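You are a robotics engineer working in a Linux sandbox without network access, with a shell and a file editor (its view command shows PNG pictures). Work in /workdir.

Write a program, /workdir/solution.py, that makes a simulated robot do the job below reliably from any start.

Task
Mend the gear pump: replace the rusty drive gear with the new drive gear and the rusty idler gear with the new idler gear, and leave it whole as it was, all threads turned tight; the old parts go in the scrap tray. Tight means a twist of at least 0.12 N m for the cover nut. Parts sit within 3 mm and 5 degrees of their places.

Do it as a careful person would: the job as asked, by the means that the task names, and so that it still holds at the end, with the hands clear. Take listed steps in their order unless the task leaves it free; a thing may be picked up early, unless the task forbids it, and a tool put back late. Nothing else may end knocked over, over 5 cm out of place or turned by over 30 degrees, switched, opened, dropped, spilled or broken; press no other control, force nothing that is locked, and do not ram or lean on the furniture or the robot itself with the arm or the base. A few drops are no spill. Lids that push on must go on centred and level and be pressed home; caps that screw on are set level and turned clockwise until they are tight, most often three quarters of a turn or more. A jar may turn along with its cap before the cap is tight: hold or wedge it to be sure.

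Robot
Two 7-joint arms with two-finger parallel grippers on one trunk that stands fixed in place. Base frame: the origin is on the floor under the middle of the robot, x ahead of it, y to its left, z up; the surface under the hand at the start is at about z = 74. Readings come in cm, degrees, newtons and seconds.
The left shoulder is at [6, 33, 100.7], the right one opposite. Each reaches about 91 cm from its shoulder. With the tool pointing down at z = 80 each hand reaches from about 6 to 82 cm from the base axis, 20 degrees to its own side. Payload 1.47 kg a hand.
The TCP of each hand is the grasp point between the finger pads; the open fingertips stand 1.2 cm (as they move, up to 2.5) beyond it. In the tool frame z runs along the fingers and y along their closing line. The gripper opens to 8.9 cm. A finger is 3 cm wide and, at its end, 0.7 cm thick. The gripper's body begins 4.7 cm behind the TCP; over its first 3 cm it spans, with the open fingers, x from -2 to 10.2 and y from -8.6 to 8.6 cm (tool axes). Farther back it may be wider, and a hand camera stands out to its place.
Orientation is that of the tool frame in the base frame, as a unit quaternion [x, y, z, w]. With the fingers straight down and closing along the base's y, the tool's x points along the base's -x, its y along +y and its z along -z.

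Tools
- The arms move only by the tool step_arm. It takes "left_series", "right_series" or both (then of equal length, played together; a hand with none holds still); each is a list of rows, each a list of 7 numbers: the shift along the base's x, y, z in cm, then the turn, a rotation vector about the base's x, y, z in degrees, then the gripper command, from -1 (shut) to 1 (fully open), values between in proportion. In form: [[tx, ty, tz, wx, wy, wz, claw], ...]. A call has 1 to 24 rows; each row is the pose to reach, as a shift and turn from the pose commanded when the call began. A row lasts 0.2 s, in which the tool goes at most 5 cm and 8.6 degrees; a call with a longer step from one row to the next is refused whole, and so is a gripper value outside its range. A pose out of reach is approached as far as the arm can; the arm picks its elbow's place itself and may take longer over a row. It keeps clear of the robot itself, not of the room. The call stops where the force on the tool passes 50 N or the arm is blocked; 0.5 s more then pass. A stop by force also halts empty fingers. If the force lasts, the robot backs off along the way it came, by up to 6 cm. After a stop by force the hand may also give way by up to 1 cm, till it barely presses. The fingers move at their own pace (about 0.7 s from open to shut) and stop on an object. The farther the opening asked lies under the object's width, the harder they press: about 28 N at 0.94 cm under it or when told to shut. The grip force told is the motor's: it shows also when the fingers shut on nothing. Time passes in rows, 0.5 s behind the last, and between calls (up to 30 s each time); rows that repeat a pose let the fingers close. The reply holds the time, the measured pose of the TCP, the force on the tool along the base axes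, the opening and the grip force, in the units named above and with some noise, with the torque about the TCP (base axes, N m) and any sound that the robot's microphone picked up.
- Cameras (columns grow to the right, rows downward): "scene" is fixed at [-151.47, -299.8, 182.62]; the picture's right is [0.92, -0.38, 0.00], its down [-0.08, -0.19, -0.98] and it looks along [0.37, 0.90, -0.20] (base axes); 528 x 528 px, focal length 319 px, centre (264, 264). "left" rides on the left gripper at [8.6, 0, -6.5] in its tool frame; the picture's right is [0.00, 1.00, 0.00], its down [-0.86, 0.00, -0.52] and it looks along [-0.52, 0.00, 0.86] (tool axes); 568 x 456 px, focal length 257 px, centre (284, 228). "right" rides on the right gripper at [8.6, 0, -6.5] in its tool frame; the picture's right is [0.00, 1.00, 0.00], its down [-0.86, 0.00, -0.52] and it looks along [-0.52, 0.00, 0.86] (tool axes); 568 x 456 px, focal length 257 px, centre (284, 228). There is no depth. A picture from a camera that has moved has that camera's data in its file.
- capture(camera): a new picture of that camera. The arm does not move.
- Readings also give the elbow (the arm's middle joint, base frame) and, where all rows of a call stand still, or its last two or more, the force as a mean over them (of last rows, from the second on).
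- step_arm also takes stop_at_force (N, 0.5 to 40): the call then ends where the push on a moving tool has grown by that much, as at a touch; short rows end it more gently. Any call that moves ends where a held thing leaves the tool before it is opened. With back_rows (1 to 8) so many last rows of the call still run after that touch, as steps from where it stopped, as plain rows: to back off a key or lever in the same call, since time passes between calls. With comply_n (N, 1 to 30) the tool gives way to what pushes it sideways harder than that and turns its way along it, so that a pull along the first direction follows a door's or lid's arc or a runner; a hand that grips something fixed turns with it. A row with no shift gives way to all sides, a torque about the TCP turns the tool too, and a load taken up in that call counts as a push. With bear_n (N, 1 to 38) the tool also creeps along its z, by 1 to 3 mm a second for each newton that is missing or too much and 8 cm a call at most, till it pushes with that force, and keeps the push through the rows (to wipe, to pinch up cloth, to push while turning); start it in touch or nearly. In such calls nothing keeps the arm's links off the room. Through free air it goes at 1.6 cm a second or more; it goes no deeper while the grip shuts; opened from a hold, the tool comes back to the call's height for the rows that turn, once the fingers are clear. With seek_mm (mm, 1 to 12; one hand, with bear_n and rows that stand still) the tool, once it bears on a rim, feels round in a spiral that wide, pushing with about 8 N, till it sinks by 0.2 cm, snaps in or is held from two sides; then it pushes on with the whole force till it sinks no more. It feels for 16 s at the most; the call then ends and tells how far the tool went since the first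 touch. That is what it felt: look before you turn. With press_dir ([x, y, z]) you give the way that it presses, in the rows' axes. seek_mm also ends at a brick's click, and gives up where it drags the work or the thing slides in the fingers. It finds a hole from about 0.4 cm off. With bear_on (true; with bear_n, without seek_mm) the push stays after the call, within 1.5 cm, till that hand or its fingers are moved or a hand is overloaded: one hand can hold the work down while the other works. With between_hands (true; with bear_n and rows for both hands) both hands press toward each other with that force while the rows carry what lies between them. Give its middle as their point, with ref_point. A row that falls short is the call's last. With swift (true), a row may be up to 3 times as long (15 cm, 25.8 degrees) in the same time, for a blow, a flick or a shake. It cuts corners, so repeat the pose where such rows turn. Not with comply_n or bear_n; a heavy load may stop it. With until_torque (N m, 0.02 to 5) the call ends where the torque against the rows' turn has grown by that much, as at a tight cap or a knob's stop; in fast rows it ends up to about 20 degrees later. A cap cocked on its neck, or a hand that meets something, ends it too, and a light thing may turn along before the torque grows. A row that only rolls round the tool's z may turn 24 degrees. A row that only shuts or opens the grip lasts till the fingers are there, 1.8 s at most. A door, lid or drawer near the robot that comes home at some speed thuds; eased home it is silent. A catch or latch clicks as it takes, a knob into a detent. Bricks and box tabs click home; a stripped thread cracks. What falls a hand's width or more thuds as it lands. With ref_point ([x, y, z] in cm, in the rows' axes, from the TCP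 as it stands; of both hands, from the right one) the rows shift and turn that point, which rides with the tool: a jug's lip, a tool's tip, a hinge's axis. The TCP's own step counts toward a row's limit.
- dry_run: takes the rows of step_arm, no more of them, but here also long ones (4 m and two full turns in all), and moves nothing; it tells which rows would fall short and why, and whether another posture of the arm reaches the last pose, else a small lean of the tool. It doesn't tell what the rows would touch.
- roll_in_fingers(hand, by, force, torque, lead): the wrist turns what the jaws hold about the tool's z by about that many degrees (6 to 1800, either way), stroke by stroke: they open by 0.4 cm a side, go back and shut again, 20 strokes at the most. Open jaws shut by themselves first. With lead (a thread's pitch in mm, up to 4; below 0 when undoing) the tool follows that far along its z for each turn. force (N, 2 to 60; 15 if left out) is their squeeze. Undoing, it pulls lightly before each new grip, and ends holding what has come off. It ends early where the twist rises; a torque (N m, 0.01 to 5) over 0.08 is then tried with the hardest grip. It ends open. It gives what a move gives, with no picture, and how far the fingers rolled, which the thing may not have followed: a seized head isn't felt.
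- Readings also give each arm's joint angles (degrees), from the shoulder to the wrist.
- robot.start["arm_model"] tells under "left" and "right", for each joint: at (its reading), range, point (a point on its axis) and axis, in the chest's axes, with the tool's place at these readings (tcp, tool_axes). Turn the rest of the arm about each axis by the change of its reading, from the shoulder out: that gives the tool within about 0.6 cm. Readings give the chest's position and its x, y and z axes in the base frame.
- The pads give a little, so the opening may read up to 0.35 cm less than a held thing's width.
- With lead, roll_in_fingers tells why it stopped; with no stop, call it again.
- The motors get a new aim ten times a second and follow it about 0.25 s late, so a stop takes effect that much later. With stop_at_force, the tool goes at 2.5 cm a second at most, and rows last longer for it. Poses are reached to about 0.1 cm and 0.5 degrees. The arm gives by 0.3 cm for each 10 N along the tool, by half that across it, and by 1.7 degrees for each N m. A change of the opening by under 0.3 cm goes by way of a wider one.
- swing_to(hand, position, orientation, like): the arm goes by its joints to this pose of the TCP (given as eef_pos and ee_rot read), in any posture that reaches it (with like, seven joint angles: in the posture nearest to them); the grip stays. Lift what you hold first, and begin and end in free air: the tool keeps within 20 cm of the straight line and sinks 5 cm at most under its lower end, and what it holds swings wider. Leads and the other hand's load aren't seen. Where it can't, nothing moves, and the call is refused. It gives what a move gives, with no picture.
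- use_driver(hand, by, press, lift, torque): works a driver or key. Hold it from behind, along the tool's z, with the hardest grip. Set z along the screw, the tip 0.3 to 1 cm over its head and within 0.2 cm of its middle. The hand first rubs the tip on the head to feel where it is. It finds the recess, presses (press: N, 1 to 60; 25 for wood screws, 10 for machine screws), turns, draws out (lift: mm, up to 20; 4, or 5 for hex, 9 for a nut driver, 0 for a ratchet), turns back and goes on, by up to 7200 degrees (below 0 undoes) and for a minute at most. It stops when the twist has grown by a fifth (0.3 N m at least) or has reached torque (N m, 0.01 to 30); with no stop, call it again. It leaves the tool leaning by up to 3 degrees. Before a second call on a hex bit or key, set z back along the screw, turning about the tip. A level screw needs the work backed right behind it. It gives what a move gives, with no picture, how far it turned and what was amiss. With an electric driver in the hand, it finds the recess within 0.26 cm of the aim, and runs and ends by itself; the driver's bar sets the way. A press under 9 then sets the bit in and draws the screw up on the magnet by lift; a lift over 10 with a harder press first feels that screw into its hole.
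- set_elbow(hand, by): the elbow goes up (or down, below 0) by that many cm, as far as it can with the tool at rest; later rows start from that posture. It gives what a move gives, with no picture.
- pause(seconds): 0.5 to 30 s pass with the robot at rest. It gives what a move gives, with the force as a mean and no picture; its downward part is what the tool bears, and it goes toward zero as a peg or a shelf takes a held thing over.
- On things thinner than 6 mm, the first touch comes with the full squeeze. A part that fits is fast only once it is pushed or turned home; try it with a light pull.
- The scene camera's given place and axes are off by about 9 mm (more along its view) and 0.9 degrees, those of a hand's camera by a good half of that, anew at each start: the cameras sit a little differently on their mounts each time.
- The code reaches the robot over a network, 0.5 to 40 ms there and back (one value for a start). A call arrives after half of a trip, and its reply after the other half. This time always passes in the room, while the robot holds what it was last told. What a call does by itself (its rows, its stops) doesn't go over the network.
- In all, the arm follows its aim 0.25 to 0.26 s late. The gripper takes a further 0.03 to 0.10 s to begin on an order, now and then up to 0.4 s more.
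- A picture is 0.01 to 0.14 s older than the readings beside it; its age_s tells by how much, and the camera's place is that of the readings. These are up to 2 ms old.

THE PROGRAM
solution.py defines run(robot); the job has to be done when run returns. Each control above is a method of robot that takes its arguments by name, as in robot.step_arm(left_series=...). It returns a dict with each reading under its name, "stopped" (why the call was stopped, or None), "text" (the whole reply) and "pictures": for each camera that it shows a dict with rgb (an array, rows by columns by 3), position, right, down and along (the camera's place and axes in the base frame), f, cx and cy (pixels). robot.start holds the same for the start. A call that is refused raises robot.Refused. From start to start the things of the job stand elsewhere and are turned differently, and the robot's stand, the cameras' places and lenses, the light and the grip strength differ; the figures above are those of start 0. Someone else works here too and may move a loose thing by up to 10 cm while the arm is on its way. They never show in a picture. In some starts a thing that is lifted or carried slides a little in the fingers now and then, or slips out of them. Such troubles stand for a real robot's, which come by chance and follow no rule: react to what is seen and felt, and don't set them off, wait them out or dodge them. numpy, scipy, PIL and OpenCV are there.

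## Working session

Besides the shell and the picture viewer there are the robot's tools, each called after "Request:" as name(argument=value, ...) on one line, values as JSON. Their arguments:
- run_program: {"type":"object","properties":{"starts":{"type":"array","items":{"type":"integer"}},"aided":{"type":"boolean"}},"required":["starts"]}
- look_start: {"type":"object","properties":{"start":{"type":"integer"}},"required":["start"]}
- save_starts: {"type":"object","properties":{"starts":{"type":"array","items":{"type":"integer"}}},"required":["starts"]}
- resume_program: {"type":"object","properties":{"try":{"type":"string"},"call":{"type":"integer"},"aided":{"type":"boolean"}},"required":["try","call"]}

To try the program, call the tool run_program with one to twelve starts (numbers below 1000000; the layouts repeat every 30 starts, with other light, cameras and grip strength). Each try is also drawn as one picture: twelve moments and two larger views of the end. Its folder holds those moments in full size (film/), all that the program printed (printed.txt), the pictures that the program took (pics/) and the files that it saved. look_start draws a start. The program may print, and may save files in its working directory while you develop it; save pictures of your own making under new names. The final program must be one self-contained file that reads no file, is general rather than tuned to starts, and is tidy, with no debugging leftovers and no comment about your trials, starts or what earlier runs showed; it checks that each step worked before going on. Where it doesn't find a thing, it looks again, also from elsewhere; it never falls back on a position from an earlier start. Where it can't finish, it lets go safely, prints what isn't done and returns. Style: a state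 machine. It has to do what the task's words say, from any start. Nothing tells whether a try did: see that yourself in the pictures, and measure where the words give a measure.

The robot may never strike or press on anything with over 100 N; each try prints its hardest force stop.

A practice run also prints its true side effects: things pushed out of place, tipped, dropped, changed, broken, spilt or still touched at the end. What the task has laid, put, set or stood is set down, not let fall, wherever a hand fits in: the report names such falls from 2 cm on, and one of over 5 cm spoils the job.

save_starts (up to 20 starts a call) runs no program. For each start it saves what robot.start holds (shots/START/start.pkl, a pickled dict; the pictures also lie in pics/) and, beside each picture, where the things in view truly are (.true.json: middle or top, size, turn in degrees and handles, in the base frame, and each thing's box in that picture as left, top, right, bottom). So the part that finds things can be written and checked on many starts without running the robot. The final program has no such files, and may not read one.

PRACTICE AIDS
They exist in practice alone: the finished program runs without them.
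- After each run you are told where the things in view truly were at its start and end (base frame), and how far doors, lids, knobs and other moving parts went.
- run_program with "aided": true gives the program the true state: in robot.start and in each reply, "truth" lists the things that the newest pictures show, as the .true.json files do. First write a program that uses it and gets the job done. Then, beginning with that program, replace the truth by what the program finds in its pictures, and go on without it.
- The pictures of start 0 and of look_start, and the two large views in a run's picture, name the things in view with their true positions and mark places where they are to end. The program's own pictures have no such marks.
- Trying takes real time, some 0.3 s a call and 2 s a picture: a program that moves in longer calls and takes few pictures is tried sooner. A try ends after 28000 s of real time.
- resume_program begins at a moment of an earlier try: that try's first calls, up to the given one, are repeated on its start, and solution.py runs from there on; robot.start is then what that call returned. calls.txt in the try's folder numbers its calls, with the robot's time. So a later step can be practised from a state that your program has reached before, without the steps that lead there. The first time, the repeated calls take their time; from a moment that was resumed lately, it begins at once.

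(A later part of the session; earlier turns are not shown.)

```bash
cd /workdir/dev; cat p3_find.py p4_hand.py
```

```text
# ----------------------------------------------------------- finding things

def search(model, views, starts, radius, step, blur, others=(), plane=(X, Y)):
    """Slide the model over a grid round each start pose; the best pose for each, best first."""
    span = np.arange(-round(radius / step), round(radius / step) + 1) * step
    grid = np.array([(x, y) for x in span for y in span if np.hypot(x, y) <= radius + 1e-6]) @ np.array(plane)
    found = []
    for start in starts:
        total = np.zeros(len(grid))
        for view in views:
            points, _, normals = view.outline(model, start, others)
            thin = slice(None, None, 1 + len(points) // 160)
            to_camera = inv(view.camera)
            local = apply(to_camera @ start, points[thin]).astype(np.float32)
            uv = view.pixels(local + (grid @ to_camera[:3, :3].T).astype(np.float32)[:, None])
            maps = view.responses(blur)
            u, v = (np.rint(uv[..., k]).clip(0, maps.shape[2 - k] - 1).astype(int) for k in (0, 1))
            bins = np.rint(np.arctan2(normals[thin, 1], normals[thin, 0]) / np.pi * view.BINS).astype(int)
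            total += maps[bins % view.BINS, v, u].sum(1) * thin.step / np.sqrt(len(points) + 20)
        found.append((total.max(), shifted(start, grid[total.argmax()])))
    return [p for _, p in sorted(found, key=lambda f: -f[0])]


def home_in(model, views, starts, radius, slack=LEVEL):
    """Search a large thing coarsely, then finely; returns its pose and the agreement."""
    found = []
    for rough in search(model, views, starts, radius, 0.8, 3.5)[:3]:
        near = [nudged(rough, np.r_[0, 0, 0, Z * a]) for a in (-6, -3, 0, 3, 6)]
        found.append(fit(model, views, search(model, views, near, 1.5, 0.3, 2.0)[0], slack, (6, 4, 3, 2, 2)))
    return max(found, key=lambda f: f[1])


def find_pump(view, level):
    """Poses for the pump, from green patches that have bench round them, each with a score."""
    green = cv2.morphologyEx(((view.purple < -0.2) & ~view.wood & (view.open_sky > 0)).astype(np.uint8),
                             cv2.MORPH_OPEN, np.ones((2, 2)))
    _, _, stats, middles = cv2.connectedComponentsWithStats(green)
    ring = np.c_[circle(11.0), np.zeros(36)]
    found, tried = [], []
    for k in 1 + np.argsort(-stats[1:, cv2.CC_STAT_AREA])[:30]:
        spot = view.cast(middles[k], level + 3.5) - Z * 3.5
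        among_wood = sample(view.wood.astype(np.uint8), view.project(spot + ring)).mean()
        if among_wood > 0.35 and len(tried) < 4 and all(flat_distance(spot, s) > 4 for s in tried):
            tried.append(spot)
            starts = [pose(spot + Z * z, rot(Z * yaw)) for yaw in range(0, 360, 15) for z in (-0.6, 0.6)]
            where, score = home_in(MODELS["pump"], [view], starts, 6.5, (1, 1, 0.5, 0.5, 0.5, 10))
            found.append((pose(np.r_[where[:2, 3], level], rot(Z * heading(where[:3, 0]))), score))
    return found


def find_fixture(name, views, centre, radius):
    """Find the tray, the rack or the leaflet; returns its pose and the agreement."""
    yaws, tilt = (range(-42, 43, 6), -63) if name == "leaflet" else (range(-90, 90, 9), 0)
    return home_in(MODELS[name], views, [pose(centre, rot(Z * yaw) @ rot(Y * tilt)) for yaw in yaws], radius)


BENCH_X, BENCH_Y = np.arange(20, 95, 0.5), np.arange(-55, 55, 0.5)


def bench_grid(level):
    return np.stack([*np.meshgrid(BENCH_X, BENCH_Y, indexing="ij"), np.full((len(BENCH_X), len(BENCH_Y)), level)], -1)


def bare_bench(views, level):
    """For each cell of the bench grid, how far the pictures show bare wood all round it."""
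    grid = bench_grid(level)
    bare = np.any([sample(ndimage.binary_erosion(v.wood, iterations=2).astype(np.uint8), v.project(grid))
                   for v in views], axis=0)
    return 0.5 * ndimage.distance_transform_edt(np.pad(bare, 1))[1:-1, 1:-1]


def strangers(views, known, level):
    """Spots on the bench where a small thing shows that isn't one of the known ones, plainest first."""
    grid, masks = bench_grid(level), []
    for view in views:
        sees = (view.open_sky > 0) & ~view.covered(known, 3)
        odd = cv2.morphologyEx((sees & ~view.wood).astype(np.uint8), cv2.MORPH_OPEN, np.ones((2, 2)))
        _, labels, stats, middles = cv2.connectedComponentsWithStats(odd)
        scale = np.linalg.norm(view.cast(middles, level + 3) - view.camera[:3, 3], axis=1) / view.focal
        small = (stats[:, 2:4].max(1) * scale < 18) & (scale < 0.25)
        sees &= (odd == 0) | small[labels]
        masks.append(np.dstack([sees & (odd > 0), sees]).astype(np.float32))
    strength = np.zeros(grid.shape[:2])
    for height in (1.0, 2.2, 3.6, 4.8):
        total = sum(sample(m, v.project(grid + Z * height)) for v, m in zip(views, masks))
        odd, seen = np.moveaxis(cv2.GaussianBlur(total, (0, 0), 1.8), 2, 0)
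        strength = np.maximum(strength, odd / (seen + 1.5))
    regions, _ = ndimage.label(bare_bench(views, level) > 1.0)
    cells = np.argwhere(regions == 1 + np.bincount(regions.ravel(), minlength=2)[1:].argmax())
    strength *= cv2.fillConvexPoly(np.zeros(regions.shape, np.uint8), hull(cells[:, ::-1]).astype(np.int32), 1)
    peaks = np.argwhere((strength == ndimage.maximum_filter(strength, 13)) & (strength > 0.15))
    spots = []
    for i, j in sorted(peaks, key=lambda p: -strength[tuple(p)]):
        if all(flat_distance(grid[i, j], s) > 3 for s in spots):
            spots.append(grid[i, j])
    return spots


def resting(model, turn, spot):
    """The pose of a part so turned that rests on the level of the spot."""
    return pose(spot - Z * (model.corners @ turn[2]).min(), turn)


def evidence(model, views, placed, others):
    """How much more the pictures confirm of a part's edges than chance would."""
    total = 0.0
    for view in views:
        _, uv, normals = view.outline(model, placed, others)
        offset, quality = view.nearest_edges(uv, normals, 2.5)
        total += (quality * np.exp(-0.5 * (offset / 1.3) ** 2) - 0.3 * view.usable(uv)).sum()
    return total


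def find_gear(views, spot, radius, others):
    """Search a gear near a spot, standing, leaning or lying; returns its kind, its pose and the agreement."""
    core, turned_over = MODELS["gear"], pose(turn=rot(Y * 180))
    standing = [pose(spot + Z * GEAR_FOOT, rot(Z * phase)) for phase in range(0, 30, 6)]
    lying = [pose(spot + Z * height, rot(Z * yaw) @ rot(Y * tilt) @ rot(Z * 15))
             for tilt, height, end in ((58, 2.2, 360), (73, 2.2, 360), (90, 2.0, 180)) for yaw in range(0, end, 15)]
    found = [fit(core, views, p, LEVEL, others=others) for p in search(core, views, standing, radius, 0.2, 1.3)[:2]]
    for rough in search(core, views, lying, radius, 0.3, 1.6)[:8]:
        near = [nudged(rough, np.r_[0, 0, 0, Z * a]) @ pose(turn=rot(Z * phase))
                for a in (-5, 0, 5) for phase in (-10, 0, 10)]
        found.append(fit(core, views, search(core, views, near, 0.6, 0.15, 1.3, others)[0], others=others))
    best = max(found, key=lambda f: f[1])[0]
    stands = best[2, 2] > 0.99
    ways = []
    for kind in GEAR_TOP:
        for start in [best] if stands else [best, best @ turned_over]:
            place, score = fit(MODELS[kind], views, start, LEVEL if stands else FREE, (2, 2, 1.5), others)
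            sunk = max(0.0, spot[2] - 0.3 - apply(place, MODELS[kind].corners)[:, 2].min())
            ways.append((evidence(MODELS[kind], views, place, others) - 100 * sunk, kind, place, score))
    return max(ways, key=lambda way: way[0])[1:]


def find_flat_part(kind, views, spot, radius, others):
    """Search a nut, the plate or the cover lying flat near a spot; returns its pose and the agreement."""
    model = MODELS[kind]
    if kind != "nut":
        return home_in(model, views, [pose(spot, rot(Z * yaw)) for yaw in range(0, 360, 10)], radius + 6)
    starts = search(model, views, [pose(spot, rot(Z * yaw)) for yaw in range(0, 60, 10)], radius, 0.15, 1.3, others)
    return max((fit(model, views, p, LEVEL, others=others) for p in starts[:2]), key=lambda f: f[1])


def calibrate(views, pump):
    """Work out a camera's mount from pictures of the closed pump; returns the pump's pose and the agreement."""
    model, mount = MODELS["pump"], views[0].mount
    slack = np.array([0.5, 0.5, 0.8, 1, 1, 1, 1, 1, 0.3, 0.01, 0.01, 5])
    corners = np.array([(x, y, z) for x in (-3, 3) for y in (-7, 7) for z in (0, 8)], float)
    mount.error = np.eye(4)

    def place(q, view):
        return view.camera @ inv(view.camera @ nudged(np.eye(4), q[:6])) @ nudged(pump, q[6:])

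    seen = []
    for view in views:
        starts = search(model, [view], [shifted(pump, Z * z) for z in (-1.2, -0.6, 0, 0.6, 1.2)], 2.0, 0.2, 2.0)
        looks, _ = max((fit(model, [view], p, reaches=(6, 4, 3, 2, 2)) for p in starts[:3]), key=lambda f: f[1])
        seen.append(view.project(apply(looks, corners)))

    def misses(q):
        return np.r_[np.ravel([v.project(apply(place(q, v), corners)) - uv for v, uv in zip(views, seen)]), q / slack]

    first = least_squares(misses, np.zeros(12), loss="cauchy").x
    q, score = adjust(model, views, place, slack, (4, 3, 2, 2, 1.5, 1.5), first=first)
    mount.error = nudged(np.eye(4), q[:6])
    return nudged(pump, q[6:]), score

# ------------------------------------------------------------------- motion

DOWN = np.diag([-1.0, 1.0, -1.0])
FULL_OPENING = 8.9
ARM_LENGTH, WRIST_BACK, WRIST_ASIDE = 64.8, 24.7, 7.6
TWIST_LIMIT = 150.0
ROW_SHIFT, ROW_TURN, ROW_ROLL = 4.5, 8.0, 23.0


class Trouble(Exception):
    """A step did not work out; the state machine looks again and decides what to do."""


def leaning(toward, angle):
    """The rotation vector that points the fingers so many degrees toward a level direction."""
    return np.cross(unit([toward[0], toward[1], 0.0]), Z) * angle


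def backed(tool, distance):
    return shifted(tool, -distance * tool[:3, 2])


def lifted(p, height):
    return shifted(p, Z * height)


def shares(count):
    """The ends of so many equal steps from 0 to 1."""
    count = max(1, int(np.ceil(count - 1e-6)))
    return np.arange(1, count + 1) / count


def difference(goal, p):
    """The shift and turn that take a pose to a goal."""
    return np.r_[goal[:3, 3] - p[:3, 3], rotvec(goal @ inv(p))]


def nearest_on_way(poses, tool):
    way = [nudged(a, difference(b, a) * f) for a, b in zip(poses, poses[1:]) for f in (0, *shares(20))]
    return min(way, key=lambda p: np.linalg.norm(difference(tool, p) * (1, 1, 1, 0.1, 0.1, 0.1)))


@lru_cache(maxsize=None)
def hand_points(opening):
    """Points all over the fingers, the gripper's body, its camera and the wrist, in the tool's frame."""
    mix = shares(4)[:, None, None, None]
    fingers = [(block[:, None] * mix + block[None] * (1 - mix)).reshape(-1, 3) for block in finger_blocks(opening)]
    span = 6.3 + 0.26 * opening
    body = np.mgrid[-2:2:3j, -span:span:11j, -7.7:-4.7:2j].reshape(3, -1).T
    camera = np.mgrid[3:10.4:6j, -2.6:2.6:4j, -10:-4.7:3j].reshape(3, -1).T
    plug = np.mgrid[-5.6:-3:2j, -1.9:1.9:3j, -11.5:-7.8:2j].reshape(3, -1).T
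    wrist = np.array([(x, y, z) for x, y in circle(4.8, corners=16) for z in np.arange(-9, -27, -2.5)])
    points = np.vstack([*fingers, body, camera, plug, wrist])
    return points[np.unique(np.round(points / 0.45), axis=0, return_index=True)[1]]


class Hand:
    """One arm with its gripper and camera.

    Its twist is the roll of the tool from the middle of the wrist's range, where the camera
    points away from the shoulder.
    """

    def __init__(self, robot, side, readings):
        self.robot, self.side, self.readings = robot, side, readings
        self.sign = 1 if side == "left" else -1
        self.shoulder = np.array([6.0, 33.0 * self.sign, 0.0]) + readings["chest position"]
        self.mount = Mount()
        self.aim, self.asked, self.settled = self.tool, self.opening, True
        self.part, self.grip, self.parked = None, None, False

    def read(self, name):
        return np.array(self.readings[f"{self.side}_{name}"], float)

    @property
    def tool(self):
        return pose(self.read("eef_pos"), Rotation.from_quat(self.read("ee_rot")).as_matrix())

    @property
    def opening(self):
        return float(self.read("opening"))

    @property
    def force(self):
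        """The force on the tool, as a mean where the last call gave one."""
        return self.read("mean force" if f"{self.side}_mean force" in self.readings else "contact_force")

    def note(self, reply):
        self.readings.update(reply)

    def check_load(self):
        if self.part and self.opening < self.grip.width - 0.6:
            part, self.part = self.part, None
            part.pose, part.where = self.tool @ part.pose, "lost"
            raise Trouble(f"the {part.name} slipped out of the fingers")

    def rest(self):
        if not self.settled:
            self.note(self.robot.pause(seconds=0.5))
            self.settled = True
            self.check_load()

    def look(self):
        self.rest()
        return View(self.robot.capture(camera=self.side)["pictures"][self.side], self.mount, self.opening)

    def shape(self, opening):
        """Points on the hand and on what it holds, in the tool's frame."""
        if self.part:
            return np.vstack([hand_points(self.grip.width), apply(self.part.pose, self.part.model.corners)])
        return hand_points(round(opening, 1))

    def posed(self, place, twist, lean=(0, 0, 0)):
        """The tool at a place with a twist, leaning from straight down by a level rotation vector."""
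        return pose(place, rot(lean) @ rot(Z * (heading(place - self.shoulder) + 180 + twist)) @ DOWN)

    def twist_and_lean(self, tool):
        lean = swing(-Z, tool[:3, 2])
        yaw = heading((lean.T @ tool[:3, :3] @ DOWN)[:, 0])
        return wrap(yaw - 180 - heading(tool[:3, 3] - self.shoulder)), rotvec(lean)

    def spare_reach(self, tool):
        """How much farther the arm could stretch at this pose."""
        axis, out = tool[:3, 2], tool[:3, 3] - WRIST_BACK * tool[:3, 2] - self.shoulder
        return ARM_LENGTH - np.linalg.norm(out - WRIST_ASIDE * unit(out - (out @ axis) * axis))

    def strain(self, *tools):
        """How awkward it is to go from here to these poses; infinite if they are out of reach."""
        twist, lean = self.twist_and_lean(tools[0])
        spare = min(self.spare_reach(tool) for tool in tools)
        if abs(twist) > TWIST_LIMIT or spare < 0.5 or np.linalg.norm(lean) > 66:
            return np.inf
        turn = abs(twist - self.twist_and_lean(self.aim)[0])
        return turn / 300 + (twist / 200) ** 2 + np.linalg.norm(lean) / 60 + 0.4 * max(0, 4 - spare)

    def path(self, *stations):
        """Poses a row apart along straight lines between stations, with the wrist within its range."""
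        poses = []
        for start, goal in zip(stations, stations[1:]):
            (twist, lean0), (twist1, lean1) = self.twist_and_lean(start), self.twist_and_lean(goal)
            turn, shift = twist1 - twist, goal[:3, 3] - start[:3, 3]
            if np.linalg.norm(rotvec(goal @ inv(start))) < 20:
                turn = wrap(turn)

            def at(share, rolled):
                return self.posed(start[:3, 3] + shift * share, twist + rolled, lean0 + (lean1 - lean0) * share)

            for count in range(len(shares(np.linalg.norm(shift) / ROW_SHIFT)), 99):
                gliding = np.clip(turn, -4.0 * count, 4.0 * count)
                leg = [at(f, gliding * f) for f in (0, *shares(count))]
                if all(np.linalg.norm(rotvec(b @ inv(a))) < ROW_TURN for a, b in zip(leg, leg[1:])):
                    break
            roll, middle = turn - gliding, count // 2
            rolling = [spun(leg[middle], -roll * f) for f in shares(abs(roll) / ROW_ROLL) if roll]
            poses += leg[1:middle + 1] + rolling + [spun(p, -roll) for p in leg[middle + 1:]]
        return poses

    def rows(self, poses, openings=None):
        rows, turn = [], np.zeros(3)
        for p, opening in zip(poses, openings or [self.asked] * len(poses)):
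            short = rotvec(p @ inv(self.aim))
            turn = min(short, short - 360 * unit(short), key=lambda t: np.linalg.norm(t - turn))
            claw = np.clip(2 * opening / FULL_OPENING - 1, -1, 1)
            rows.append([float(v) for v in (*(p[:3, 3] - self.aim[:3, 3]), *turn, claw)])
        return rows

    def miss(self, goal):
        return np.linalg.norm(goal[:3, 3] - self.tool[:3, 3]), np.linalg.norm(rotvec(goal @ inv(self.tool)))

    def send(self, poses, openings=None, **options):
        """Play up to 24 poses as rows; returns why the call was stopped, or None."""
        reply = self.robot.step_arm(**{f"{self.side}_series": self.rows(poses, openings)}, **options)
        self.note(reply)
        self.asked = openings[-1] if openings else self.asked
        off, askew = self.miss(poses[-1])
        astray = reply["stopped"] or off > 0.7 or askew > 3
        if not astray:
            self.aim = poses[-1]
        elif "row's line" in (reply["stopped"] or ""):
            self.aim = nearest_on_way([self.aim, *poses], self.tool)
        else:
            self.aim = self.tool
        self.settled = len(poses) > 2 and all(np.allclose(p, poses[-1]) for p in poses[-3:]) and not astray
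        self.parked = False
        self.check_load()
        return reply["stopped"]

    def can_follow(self, poses):
        sparse = poses[::-1][::1 + len(poses) // 24][::-1]
        return "every row is in reach" in self.robot.dry_run(**{f"{self.side}_series": self.rows(sparse)})

    def move(self, *stations, opening=None, settle=False):
        """Go along straight lines through free air."""
        self.asked = self.asked if opening is None else opening
        poses = self.path(self.aim, *stations) + [stations[-1]] * (2 * settle)
        while poses:
            batch, poses = poses[:24], poses[24:]
            stopped = self.send(batch)
            off, askew = self.miss(batch[-1])
            if stopped or off > 0.9 or askew > 4:
                raise Trouble(f"the {self.side} hand fell {off:.1f} cm and {askew:.0f} degrees short ({stopped})")

    def creep(self, goal, stages, back=Z):
        """Close in on a pose by stages, each of which makes up for most of what the last one missed."""
        allowance = difference(self.aim, self.tool) * (np.linalg.norm(difference(goal, self.tool)[:3]) < 1.5)
        for distance in stages:
            station = shifted(goal, back * distance)
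            self.move(nudged(station, allowance))
            allowance += 0.8 * difference(station, self.tool)

    def untangle(self, goal):
        """Go to a pose high in free air by the joints, into the plain elbow-up posture."""
        like = [-self.sign * heading(goal[:3, 3] - self.shoulder), 15, 0, 100, 0, 70,
                self.sign * self.twist_and_lean(goal)[0]]
        try:
            self.note(self.robot.swing_to(hand=self.side, position=goal[:3, 3].tolist(), like=[float(j) for j in like],
                                          orientation=Rotation.from_matrix(goal[:3, :3]).as_quat().tolist()))
        except self.robot.Refused:
            return self.move(goal)
        self.aim = goal if self.miss(goal)[0] < 0.7 else self.tool
        self.settled = self.parked = False

    def feel(self, goal, force, pace=0.3):
        """Go slowly to a pose, pace cm a row; returns whether something was touched on the way."""
        step = difference(goal, self.aim)
        count = max(np.linalg.norm(step[:3]) / pace, np.linalg.norm(step[3:]) / ROW_TURN)
        poses = [nudged(self.aim, step * f) for f in shares(count)]
        return any(self.send(poses[k:k + 24], stop_at_force=force) for k in range(0, len(poses), 24))

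    def set_fingers(self, opening):
        self.send([self.aim] * 2, [opening] * 2)

    def take(self, part, grip, lying):
        """Shut the fingers on a part that lies at a pose."""
        self.set_fingers(0.0)
        if abs(self.opening - grip.width) > 0.35:
            found = self.opening
            self.set_fingers(grip.clear)
            raise Trouble(f"the fingers shut to {found:.1f} cm on the {part.name}, not to {grip.width:.1f}")
        held = inv(self.tool) @ lying
        held[:3, 3] -= Y * apply(held, grip.pinch)[1]
        self.part, self.grip, part.pose, part.where = part, grip, held, "hand"

    def release(self, where):
        part, self.part = self.part, None
        part.pose, part.where = self.tool @ part.pose, where
        self.set_fingers(self.grip.clear)
```

```bash
cd /workdir/dev; cat p5_scene.py
```

```text
# ---------------------------------------------------------------- the scene

CRUISE_Z = 13.5
Grip = namedtuple("Grip", "tool pinch width clear cost mounts")


def make_grip(height, yaw, lean, width, depth, clear, cost=0.0, mounts=True):
    """A grip in a part's frame: the fingertips reach by depth past a point on the part's axis."""
    tool = backed(pose(Z * height, rot(Z * yaw) @ rot(Y * lean) @ DOWN), fingertip(width) - depth)
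    return Grip(tool, Z * height, width, clear, cost, mounts)


@lru_cache(maxsize=None)
def grips(kind):
    """The ways to hold a part. Those that don't let it be mounted call for a hand-over."""
    if kind == "nut":
        return [make_grip(0.35, yaw, 0, NUT_FLATS, 0, 3.0) for yaw in range(0, 360, 60)]
    if kind in ("plate", "cover"):
        return [make_grip(0.17, yaw, 0, FLANGE_W, 0, 7.2) for yaw in (90, 270)]
    floor = TEETH_H / 2 + (0.5 if kind == "drive" else 0.3)
    by_top = [make_grip(floor + np.abs(compass(lean)) @ (0.8, 1.2, 0), yaw, lean, 2 * SHAFT_R, 0.8, 3.0, abs(lean) / 20)
              for yaw in range(0, 360, 15) for lean in range(-45, 46, 15)]
    across = [make_grip(height, yaw, side * lean, width, depth, width + 1.6, cost + abs(lean - 90) / 40, False)
              for height, width, depth, cost in ((-0.4, 4.0, 1.2, 6.0), (-2.8, 2 * SHAFT_R, 0.9, 7.5))
              for yaw in range(15, 360, 30) for lean in (70, 80, 90, 100) for side in (1, -1)]
    return by_top + across


class Part:
    """A loose part. Its pose is in the base frame, or in the tool's frame while a hand holds it.

    It is in one of these: pump, stud (a nut not yet tight), bench, tray, hand or lost.
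    """

    def __init__(self, name, kind, seat, fitted=True):
        self.name, self.kind, self.model, self.seat = name, kind, MODELS[kind], seat
        self.pose, self.where = (seat, "pump") if fitted else (None, "lost")
        self.is_gear = kind in GEAR_TOP


class Scene:
    """What is known of the bench and the things on it."""
    NEAR = 2.0

    def __init__(self):
        self.level = 74.0
        self.pump, self.fixtures, self.parts, self.bare = None, {}, [], None

    def set_pump(self, pump):
        """Lay out the parts of the closed pump, and the two new gears that are yet to be found."""
        self.pump, self.level = pump, pump[2, 3]
        self.nuts = [Part("cover nut", "nut", pump @ pose((0, y, LID_Z))) for y in (STUD_Y, -STUD_Y)]
        self.cover = Part("pump cover", "cover", pump @ pose(Z * (DECK_Z + PLATE_H)))
        self.plate = Part("wear plate", "plate", pump @ pose(Z * DECK_Z))
        seats = {"drive": pump @ pose((0, BORE_Y, DECK_Z - TEETH_H / 2)),
                 "idler": pump @ pose((0, -BORE_Y, DECK_Z - TEETH_H / 2), rot(Z * 15))}
        self.rusty = [Part(f"rusty {kind} gear", kind, seat) for kind, seat in seats.items()]
        self.new = [Part(f"new {kind} gear", kind, seat, fitted=False) for kind, seat in seats.items()]
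        self.parts = [*self.nuts, self.cover, self.plate, *self.rusty, *self.new]

    def things(self, without=None):
        """The model and pose of all that stands on the bench."""
        return ([(MODELS["body"], self.pump)] * (self.pump is not None)
                + [(MODELS[name], where) for name, where in self.fixtures.items()]
                + [(p.model, p.pose) for p in self.parts if p is not without and p.where not in ("hand", "lost")])

    def gaps(self, shape, tools):
        """How near a shape comes to the bench and to each thing, over some poses of the tool."""
        points = np.vstack([apply(tool, shape) for tool in tools])
        return np.array([min(points[:, 2].min() - self.level, self.NEAR)]
                        + [model.gap(apply(inv(where), points), self.NEAR) for model, where in self.things()])

    def crowding(self, shape, tools):
        """A cost for coming near things; infinite for touching one."""
        gaps = self.gaps(shape, tools)
        return np.inf if gaps.min() < 0.08 else (0.5 / (gaps + 0.25) - 0.5 / (self.NEAR + 0.25)).sum()

    def rise_to_cruise(self, shape, tool):
        """How far the tool has to go up to be over all that stands on the bench, but for the leaflet."""
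        return max(0.0, self.level + CRUISE_Z - apply(tool, shape)[:, 2].min())

    def free_places(self, part, shoulder):
        """Upright poses for a part on bare bench within easy reach, each with a cost."""
        grid = bench_grid(self.level)[::4, ::4][self.bare[::4, ::4] > 3]
        rim = np.pad(hull(part.model.corners[:, :2]), ((0, 0), (0, 1)))
        places = []
        for spot in grid:
            reach = flat_distance(spot, shoulder)
            if not 30 < reach < 62 or flat_distance(spot, self.pump[:3, 3]) > 32:
                continue
            for yaw in range(0, 360, 45 if part.kind in ("plate", "cover") else 360):
                place = resting(part.model, rot(Z * yaw), spot)
                points = apply(place, rim)
                cells = np.rint((points[:, :2] - (BENCH_X[0], BENCH_Y[0])) / 0.5).astype(int)
                room = self.bare[tuple(cells.clip(0, np.array(self.bare.shape) - 1).T)].min()
                for other in self.parts:
                    if other.where == "bench":
                        room = min(room, other.model.gap(apply(inv(other.pose), points), 9) - 2 * other.is_gear)
                if room > 2.5:
                    places.append((flat_distance(spot, self.pump[:3, 3]) / 8 - min(room, 6) + max(0, reach - 55) / 4, place))
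        return sorted(places, key=lambda p: p[0])

    def tray_places(self, gear):
        """Poses for the held gear lying on the tray's floor, each with a cost."""
        tray, places = self.fixtures["tray"], []
        scrap = [p for p in self.parts if p.where == "tray"]
        for yaw, lean in ((yaw, lean) for yaw in range(0, 360, 30) for lean in (0, 30, 48, 58)):
            turn = tray[:3, :3] @ rot(Z * yaw) @ rot(Y * -lean) @ DOWN @ gear.pose[:3, :3]
            if not 45 < angle_between(turn[:, 2], Z) < 135:
                continue
            for spot in apply(tray, [(x, y, TRAY_FLOOR) for x in (-2, 0, 2) for y in (-4.5, -2, 2, 4.5)]):
                place = resting(gear.model, turn, spot)
                fallen = np.vstack([apply(p, gear.model.corners)
                                    for p in (place, pose(place[:3, 3], swing(turn[:, 2], turn[:, 2] * (1, 1, 0)) @ turn))])
                room = ((6.1, 8.6) - np.abs(apply(inv(tray), fallen)[:, :2]).max(0)).min()
                room = min([room] + [p.model.gap(apply(inv(p.pose), fallen), 4) - 0.7 for p in scrap])
                if room > 0.5:
                    off_side = abs(apply(inv(tray), spot)[1])
                    places.append((1 / room + (62 - lean) / 30 - (0 if scrap else off_side / 3), place))
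        return places
```

```bash
cd /workdir/dev; cat p6_job.py
```

```text
# -------------------------------------------------------- the state machine

class Repair:
    """Each state is a method that does one step, checks it and returns the next state."""
    SEEN = 0.35
    PATIENCE = 8

    def __init__(self, robot):
        self.robot, self.scene = robot, Scene()
        readings = dict(robot.start)
        self.hands = self.left, self.right = [Hand(robot, side, readings) for side in ("left", "right")]
        self.views = [View(readings["pictures"][hand.side], hand.mount, hand.opening) for hand in self.hands]
        self.jobs, self.troubles = None, 0

    def run(self, state):
        while state:
            try:
                state = state()
            except Exception as trouble:
                print(f"In {state.__name__}: {trouble}")
                self.troubles += 1
                state = self.recover if self.troubles <= self.PATIENCE else None if state == self.give_up else self.give_up

    @property
    def part(self):
        return self.jobs[0][0]

    @property
    def holder(self):
        return next((hand for hand in self.hands if hand.part), None)

    def other(self, hand):
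        return self.right if hand is self.left else self.left

    # -- getting about

    def go(self, hand, goal, opening=FULL_OPENING, then=()):
        """Travel to a pose by the lowest clear way; returns whether there is one."""
        scene, shape = self.scene, hand.shape(opening)
        needed = scene.gaps(shape, [hand.aim, goal]).clip(None, 1.8) - 0.2
        near = flat_distance(hand.aim[:3, 3], goal[:3, 3]) < 3 and np.linalg.norm(rotvec(goal @ inv(hand.aim))) < 10
        routes = [[]] if near else []
        for extra, pull in ((0, 0), (4, 0), (2, 6), (9, 3), (7, 12), (16, 16)):
            tops = [lifted(p, scene.rise_to_cruise(shape, p)) for p in (hand.aim, goal)]
            overs = [shifted(p, Z * extra + pull * unit((hand.shoulder - p[:3, 3]) * (1, 1, 0))) for p in tops]
            routes.append([tops[0], *overs, tops[1]])
        for route in routes:
            stations = [hand.aim, *route, goal]
            stations = [b for a, b in zip(stations, stations[1:]) if not np.allclose(a, b)] or [goal]
            poses = hand.path(hand.aim, *stations)
            if (scene.gaps(shape, poses) >= needed).all() and hand.can_follow(poses + hand.path(goal, *then)):
                hand.move(*stations, opening=None if hand.part else opening)
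                return True
        return False

    def approach(self, options, opening=FULL_OPENING):
        """Take the cheapest of some (cost, hand, hover pose, final pose, note) that can be reached.

        The hand ends at the hover pose, and the option is returned without its cost.
        """
        options = sorted((o for o in options if np.isfinite(o[0])), key=lambda o: o[0])
        for fresh in (False, True):
            for hand in dict.fromkeys(o[1] for o in options):
                self.park(self.other(hand))
                if fresh:
                    self.park(hand, afresh=True)
                for _, _, hover, final, note in [o for o in options if o[1] is hand][:6]:
                    if self.go(hand, hover, opening, then=[final]):
                        return hand, hover, final, note
        raise Trouble("no hand has a clear way there")

    def park(self, hand, afresh=False):
        """Take a hand out of the other's way, and sort out its posture if that has gone askew."""
        goal = hand.posed(np.array([42.0, 48.0 * hand.sign, self.scene.level + 31]), 0)
        high = hand.aim[2, 3] > goal[2, 3]
        if not hand.parked and not (afresh and high) and not self.go(hand, goal):
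            hand.move(lifted(hand.aim, max(0.0, goal[2, 3] - hand.aim[2, 3])))
            afresh = True
        if afresh or abs(hand.read("joint angles")[2]) > 45:
            hand.untangle(goal)
        hand.parked = True

    def withdraw(self, hand):
        """Go straight up, away from whatever the fingers have been at."""
        rise = self.scene.rise_to_cruise(hand.shape(hand.asked), hand.aim)
        hand.move(lifted(hand.aim, min(rise, 7.0)))

    def nearest_hand(self, spot):
        return min(self.hands, key=lambda h: flat_distance(spot, h.shoulder) - 12 * (h is self.left) + 5 * h.parked)

    # -- looking

    def peer(self, hand, target, distance, count):
        """Pictures of a point from different sides."""
        views, shape = [], hand.shape(FULL_OPENING)
        tools = [backed(hand.posed(target, twist, leaning(target - hand.shoulder, lean)), distance)
                 for twist in range(-135, 136, 30) for lean in (0, 15, 30)]
        costs = [self.scene.crowding(shape, [tool]) for tool in tools]
        for _ in range(count):
            sides = [view.camera[:3, 3] - target for view in views]
            apart = [min([40] + [angle_between((t @ CAMERA)[:3, 3] - target, side) for side in sides]) for t in tools]
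            self.approach([(cost + hand.strain(t) - a / 5, hand, t, t, None) for cost, t, a in zip(costs, tools, apart)])
            views.append(hand.look())
        return views

    def overview(self, hand, x, y):
        """A picture from high over a point of the bench, looking away from the robot."""
        tool = hand.posed(np.array([x, y, self.scene.level + 28]), -140 * hand.sign)
        self.approach([(0, hand, tool, tool, None)])
        return hand.look()

    def sweep(self):
        """Pictures of the whole bench, from places that differ from one try to the next."""
        shift = 4.0 * (self.troubles % 3)
        return [self.overview(hand, x + shift, y * hand.sign) for hand in self.hands for x, y in ((44, 25), (44, 0), (30, 8))]

    def refit(self, view, part, slack, held=False):
        """The part's pose in a new picture, near where it was, and the agreement."""
        others = [] if held else self.scene.things(without=part)
        frame = view.tool if held else np.eye(4)
        period = 30 if part.is_gear else 60 if part.kind == "nut" else 6
        starts = [frame @ spun(part.pose, period * k / 6) for k in range(-3, 3)]
        plane = view.tool[:3, (0, 2)].T if held else (X, Y)
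        starts = [part.pose] + [inv(frame) @ p for p in search(part.model, [view], starts, 0.9, 0.1, 1.5, others, plane)[:2]]
        found = [fit(part.model, [view], p, slack, (3, 2, 2, 1.5), others, held) for p in starts]
        return max(found, key=lambda f: f[1] + 0.02 * (f is found[0]))

    def sight(self, hand, part, slack=LEVEL):
        """Check in a new picture that a part is where it is thought to be, and note just how it lies."""
        place, score = self.refit(hand.look(), part, slack)
        if score < self.SEEN:
            part.where = "lost"
            raise Trouble(f"the {part.name} is not where it was")
        part.pose = place

    def sight_load(self, hand):
        """Check how the held part lies in the fingers; returns the picture."""
        view, part = hand.look(), hand.part
        place, score = self.refit(view, part, IN_HAND, held=True)
        if score >= self.SEEN:
            part.pose = place
        return view

    def examine(self, spot, wanted):
        """Look closely at a spot on the bench; returns whether one of the wanted parts is there."""
        scene = self.scene
        views = self.peer(self.nearest_hand(spot), spot + Z * 4, 11, 3)
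        self.views += views
        if wanted[0].is_gear:
            kind, place, score = find_gear(views, spot, 2.5, scene.things())
        else:
            kind, (place, score) = wanted[0].kind, find_flat_part(wanted[0].kind, views, spot, 2.5, scene.things())
        for part in wanted:
            if part.kind == kind and score >= self.SEEN:
                part.pose, part.where = place, "bench"
                return True
        return False

    # -- states: finding things

    def find_pump(self):
        scene = self.scene
        found = [f for view in self.views for f in find_pump(view, scene.level)]
        for hand in self.hands:
            self.park(hand, afresh=True)
        if max([0] + [score for _, score in found]) < 0.62 or self.troubles:
            self.views = self.sweep()
            found = [f for view in self.views for f in find_pump(view, scene.level)]
        if not found:
            raise Trouble("the pump is not to be seen")
        scene.set_pump(max(found, key=lambda f: f[1])[0])
        return self.calibrate

    def calibrate(self):
        """Work out how each camera sits, and where exactly the pump stands."""
        scene = self.scene
        for hand in (self.right, self.left):
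            x, y, _ = middle = scene.pump[:3, 3]
            wide = self.overview(hand, x - 6, y + 16 * hand.sign)
            views = self.peer(hand, middle + Z * 7, 12, 4) + [wide]
            pump, score = calibrate(views, scene.pump)
            if score < 0.5:
                raise Trouble(f"the {hand.side} camera's pictures don't agree with the pump")
            hand.mount.known = True
            scene.set_pump(pump)
            self.views = [wide] + self.views + views[:-1]
        return self.survey

    def survey(self):
        """Find the tray, the rack, the leaflet, the free bench and the new gears."""
        scene = self.scene
        if self.troubles:
            self.views = self.sweep() + self.views
        for name, offset in (("tray", -5 * Y), ("rack", -5 * Y), ("leaflet", 22 * X)):
            scene.fixtures[name], score = find_fixture(name, self.views[:4], scene.pump[:3, 3] + offset, 36)
            if name == "tray" and score < 0.25:
                raise Trouble("the scrap tray is not to be seen")
        scene.bare = bare_bench(self.views, scene.level)
        for gear in scene.new:
            gear.where = "lost"
        spots = strangers(self.views, scene.things(), scene.level)[:6]
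        for spot in sorted(spots[:2], key=lambda s: self.nearest_hand(s).parked) + spots[2:]:
            wanted = [gear for gear in scene.new if gear.where == "lost"]
            if wanted and all(flat_distance(spot, g.pose[:3, 3]) > 4 for g in scene.new if g not in wanted):
                self.examine(spot, wanted)
        if any(gear.where == "lost" for gear in scene.new):
            raise Trouble("a new gear is not to be seen")
        for name in ("tray", "rack"):
            scene.fixtures[name], _ = fit(MODELS[name], self.views, scene.fixtures[name], LEVEL, (3, 2, 2))
        self.jobs = ([(part, "bench") for part in (*scene.nuts, scene.cover, scene.plate)]
                     + [(gear, "tray") for gear in scene.rusty]
                     + [(part, "pump") for part in (*scene.new, scene.plate, scene.cover, *scene.nuts)])
        return self.choose

    def hunt(self):
        """Find a part that has been moved or dropped: first round its last place, then all over the bench."""
        scene, part = self.scene, self.part
        last = np.r_[part.pose[:2, 3], scene.level]
        if flat_distance(last, part.seat[:3, 3]) < 3:
            views = self.peer(self.left, part.seat[:3, 3] + Z * 3, 11, 2)
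            start = pose(part.seat[:3, 3], part.pose[:3, :3])
            place, score = max((fit(part.model, views, lifted(start, h), others=scene.things()) for h in np.arange(0, 4, 0.4)),
                               key=lambda f: f[1])
            if score >= self.SEEN:
                part.pose, part.where = place, "stud" if part.kind == "nut" else "pump"
                return self.choose
        for wide in (False, True):
            views = self.sweep() if wide else self.peer(self.nearest_hand(last), last + Z * 3, 20, 3)
            spots = strangers(views, scene.things(), scene.level)[:5]
            if any(self.examine(spot, [part]) for spot in sorted(spots, key=lambda s: flat_distance(s, last))[:3]):
                return self.choose
        raise Trouble(f"the {part.name} is not to be seen")

    # -- states: the work

    def choose(self):
        """Decide the next step from where the part in question is, and where it has to go."""
        while self.jobs and self.part.where == self.jobs[0][1]:
            self.jobs.pop(0)
            self.troubles = 0
        if not self.jobs:
            return self.finish
        part, goal = self.jobs[0]
        if part.where == "lost":
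            return self.hunt
        if part.kind == "nut" and part.where in ("pump", "stud"):
            return self.tighten if goal == "pump" else self.unscrew
        if part.where != "hand":
            return self.pick_up
        if goal != "pump":
            return self.scrap if goal == "tray" else self.set_aside
        return self.mount if self.holder.grip.mounts else self.hand_over

    def reach_for(self, part, hands, bias=lambda hand, tool: 0.0):
        """Bring the best hand over a part; returns the hand and its grip."""
        options = []
        for hand in hands:
            for grip in grips(part.kind):
                tool = part.pose @ grip.tool
                hover = lifted(tool, 5.5)
                cost = grip.cost + hand.strain(tool, hover) + 2.5 * (hand is self.right) + bias(hand, tool)
                if np.isfinite(cost):
                    cost += self.scene.crowding(hand_points(grip.clear), [tool, lifted(tool, 2.5), hover])
                    options.append((cost, hand, hover, tool, grip))
        hand, _, _, grip = self.approach(options)
        return hand, grip

    def close_in(self, hand, tool, opening):
        """Go down to a grip from over it, ready to stop at a touch."""
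        hand.set_fingers(opening)
        if hand.feel(lifted(tool, 0.6), 6, pace=0.5):
            raise Trouble("the fingers met something on their way down")
        hand.creep(tool, stages=(0.3, 0.0))

    def pick_up(self):
        part, fitted = self.part, self.part.where == "pump"
        for _ in range(3):
            planned = part.pose
            hand, grip = self.reach_for(part, self.hands)
            if not fitted:
                self.sight(hand, part)
            if np.linalg.norm((part.pose - planned)[:3, 3]) < 0.5:
                break
        self.close_in(hand, part.pose @ grip.tool, grip.clear)
        hand.take(part, grip, part.pose)
        if hand.feel(lifted(hand.aim, 5.0 if fitted else 1.0), 15, pace=0.5):
            raise Trouble(f"the {part.name} does not lift")
        return self.choose

    def put_down(self, hand, place, where):
        """Lower the held part from right over a place until it rests there, and let go."""
        part = hand.part
        tool = place @ inv(part.pose)
        hand.move(lifted(tool, 1.2))
        if not hand.feel(lifted(tool, -1.0), 3, pace=0.2) or abs(hand.tool[2, 3] - tool[2, 3]) > 0.8:
            raise Trouble(f"the {part.name} did not come to rest where it should")
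        hand.release(where)
        part.pose = lifted(part.pose, place[2, 3] - part.pose[2, 3])
        self.withdraw(hand)

    def carry_over(self, hand, places):
        """Bring the held part over the best of some (cost, pose); returns that pose."""
        shape, options = hand.shape(None), []
        for cost, place in places:
            tool = place @ inv(hand.part.pose)
            hover = lifted(tool, self.scene.rise_to_cruise(shape, tool))
            cost += hand.strain(tool, hover)
            if np.isfinite(cost):
                body = hand_points(hand.grip.clear)
                cost += self.scene.crowding(body, [lifted(tool, h) for h in (0.1, 3, 6)] + [hover])
                options.append((cost, hand, hover, tool, place))
        return self.approach(options)[3]

    def set_aside(self):
        """Set the held part down on bare bench, within the left hand's reach."""
        scene, hand, part = self.scene, self.holder, self.part
        spins = range(0, 360, 360 if part.kind in ("plate", "cover") else 60)
        places = [(cost, spun(place, a)) for cost, place in scene.free_places(part, self.left.shoulder)
                  if flat_distance(place[:3, 3], hand.shoulder) < 66 for a in spins]
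        place = self.carry_over(hand, places[:90])
        self.sight_load(hand)
        self.put_down(hand, place, "bench")
        return self.choose

    def scrap(self):
        """Lay the held gear down in the tray."""
        scene, hand, gear = self.scene, self.holder, self.part
        tray = scene.fixtures["tray"]
        self.carry_over(hand, scene.tray_places(gear))
        view = self.sight_load(hand)
        scene.fixtures["tray"], score = fit(MODELS["tray"], [view], tray, LEVEL, (4, 3, 2, 2))
        self.put_down(hand, self.carry_over(hand, scene.tray_places(gear)), "tray")
        return self.choose

    def mount(self):
        """Fit the held part into or onto the pump."""
        scene, hand, part = self.scene, self.holder, self.part
        seats = [spun(part.seat, a) for a in range(0, 360, {"plate": 180, "cover": 360}.get(part.kind, 30))]
        if part.kind == "nut":
            seats = [(-hand.twist_and_lean(seat @ inv(part.pose))[0] / 50, seat) for seat in seats]
        else:
            seats = [(0.0, seat) for seat in seats]
        seat = self.carry_over(hand, seats)
        self.sight_load(hand)
        first_touch, rests = FITTING[part.kind]
        tool = seat @ inv(part.pose)
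        hand.creep(lifted(tool, first_touch + 0.3), stages=(1.2, 0.6, 0.0))
        for attempt in range(12):
            touched = hand.feel(lifted(hand.aim, tool[2, 3] + rests - 0.5 - hand.aim[2, 3]), 4, pace=0.3)
            height = hand.tool[2, 3] - tool[2, 3]
            if touched and height < rests + 0.25:
                break
            if not touched:
                raise Trouble(f"the {part.name} found no seat")
            if part.is_gear and height < TEETH_H + 0.3:
                seat = spun(seat, 5 * (attempt + 1) * (-1) ** attempt)
                tool = seat @ inv(part.pose)
                hand.creep(lifted(tool, height + 0.25), stages=(0.0,))
            else:
                hand.creep(shifted(tool, Z * (height + 0.3) + 0.18 * compass(137.5 * attempt)), stages=(0.2, 0.0))
        else:
            raise Trouble(f"the {part.name} does not go home")
        hand.release("stud" if part.kind == "nut" else "pump")
        part.pose = lifted(seat, rests)
        if part.kind != "nut":
            self.withdraw(hand)
            self.sight(hand, part, SEATED)
            if part.kind == "drive":
                scene.new[1].seat = spun(scene.new[1].seat, wrap(heading(part.seat[:3, 0]) - heading(part.pose[:3, 0]), 30))
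        return self.choose

    def grip_nut(self, way):
        """Set the left hand's open fingers round a nut on its stud, for turning it up (1) or down (-1)."""
        nut = self.part
        self.withdraw(self.left)
        hand, grip = self.reach_for(nut, [self.left], lambda h, tool: way * h.twist_and_lean(tool)[0] / 20)
        self.sight(hand, nut, SEATED)
        nut.pose = pose(np.r_[nut.seat[:2, 3], max(nut.pose[2, 3], nut.seat[2, 3])], rot(Z * heading(nut.pose[:3, 0])))
        tool = nut.pose @ grip.tool
        self.close_in(hand, tool, grip.clear)
        return hand, grip

    def stroke(self, hand, nut, to_twist, pace=ROW_ROLL, pull=0.0, **options):
        """Turn the gripped nut along its thread until the wrist has this twist; returns why that stopped, or None."""
        start, angle = hand.aim, to_twist - hand.twist_and_lean(hand.aim)[0]
        rise = max(PITCH * angle / 360, nut.seat[2, 3] - nut.pose[2, 3])
        poses = [lifted(spun(start, -angle * f), rise * f) for f in shares(abs(angle) / pace)]
        poses += [lifted(poses[-1], pull)] * (3 if pull else 0)
        stopped = any(hand.send(poses[k:k + 24], **options) for k in range(0, len(poses), 24))
        turned = hand.twist_and_lean(hand.aim)[0] - to_twist + angle
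        nut.pose = lifted(spun(nut.pose, turned), rise * turned / angle)
        return stopped

    def regrip(self, hand, nut, grip, twist, squeeze=0.0):
        """Open, roll by whole faces of the nut to about this twist, and shut again."""
        rise = nut.pose[2, 3] + grip.tool[2, 3] - hand.aim[2, 3]
        angle = 60 * round((twist - hand.twist_and_lean(hand.aim)[0]) / 60)
        poses = [lifted(spun(hand.aim, -angle * f), rise * f) for f in (0, *shares(abs(angle) / ROW_ROLL))]
        hand.send(poses + poses[-1:], [grip.clear] * len(poses) + [squeeze])
        if abs(hand.opening - grip.width) > 0.35:
            raise Trouble("the fingers missed the nut")

    def unscrew(self):
        nut = self.part
        hand, grip = self.grip_nut(1)
        hand.set_fingers(0.0)
        nut.where = "stud"
        for _ in range(14):
            if self.stroke(hand, nut, TWIST_LIMIT, pull=0.25):
                raise Trouble("the nut does not turn")
            if hand.force[2] > -1.5:
                top = hand.aim
                if not hand.feel(lifted(top, 1.2), 5):
                    hand.take(nut, grip, hand.tool @ inv(grip.tool))
                    return self.choose
                hand.move(top)
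            self.regrip(hand, nut, grip, -TWIST_LIMIT)
        raise Trouble("the nut does not come off")

    def tighten(self):
        """Run the nut down until it bites, then draw it up in small steps to twice the twist that is asked."""
        nut = self.part
        hand, grip = self.grip_nut(-1)
        hand.set_fingers(0.0)
        for _ in range(14):
            slow = nut.pose[2, 3] - nut.seat[2, 3] < 0.2
            if self.stroke(hand, nut, -TWIST_LIMIT, 8 if slow else ROW_ROLL, until_torque=0.15):
                break
            self.regrip(hand, nut, grip, TWIST_LIMIT)
        else:
            raise Trouble("the nut does not get tight")
        twists = [0.0]
        while np.mean(twists[-2:]) < 2 * TIGHT and len(twists) < 14:
            hand.send([spun(hand.aim, 2.5)])
            nut.pose = spun(nut.pose, -2.5)
            twists.append(hand.read("wrist_torque")[2])
        hand.set_fingers(grip.clear)
        self.withdraw(hand)
        self.sight(hand, nut, SEATED)
        if np.mean(twists[-2:]) < 2 * TIGHT or nut.pose[2, 3] - nut.seat[2, 3] > 0.25:
            raise Trouble("the nut is not tight on the cover")
        nut.where = "pump"
        return self.choose

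    def hand_over(self):
        raise Trouble("no hand-over yet")

    # -- states: trouble and the end

    def recover(self):
        """Get the hands clear, then go on from what is known."""
        for hand in self.hands:
            if not hand.parked:
                if not hand.part and hand.opening < 3:
                    hand.set_fingers(3.0)
                self.withdraw(hand)
        if self.jobs is not None:
            return self.choose
        return self.survey if self.left.mount.known else self.find_pump

    def finish(self):
        for hand in self.hands:
            self.park(hand)
        print("The pump is mended.")

    def give_up(self):
        print("Not done: " + "; ".join(f"{part.name} to the {goal}" for part, goal in self.jobs or []))


TIGHT = 0.12
IN_HAND = (0.5, 0.03, 0.5, 0.5, 10.0, 10.0)
SEATED = (0.05, 0.05, 0.5, 0.3, 0.3, 10.0)
FITTING = {"drive": (2.9, 0.0), "idler": (2.9, 0.0), "plate": (4.6, 0.0), "cover": (3.8, 0.0), "nut": (1.4, 1.0)}


def run(robot):
    repair = Repair(robot)
    repair.run(repair.find_pump)
```

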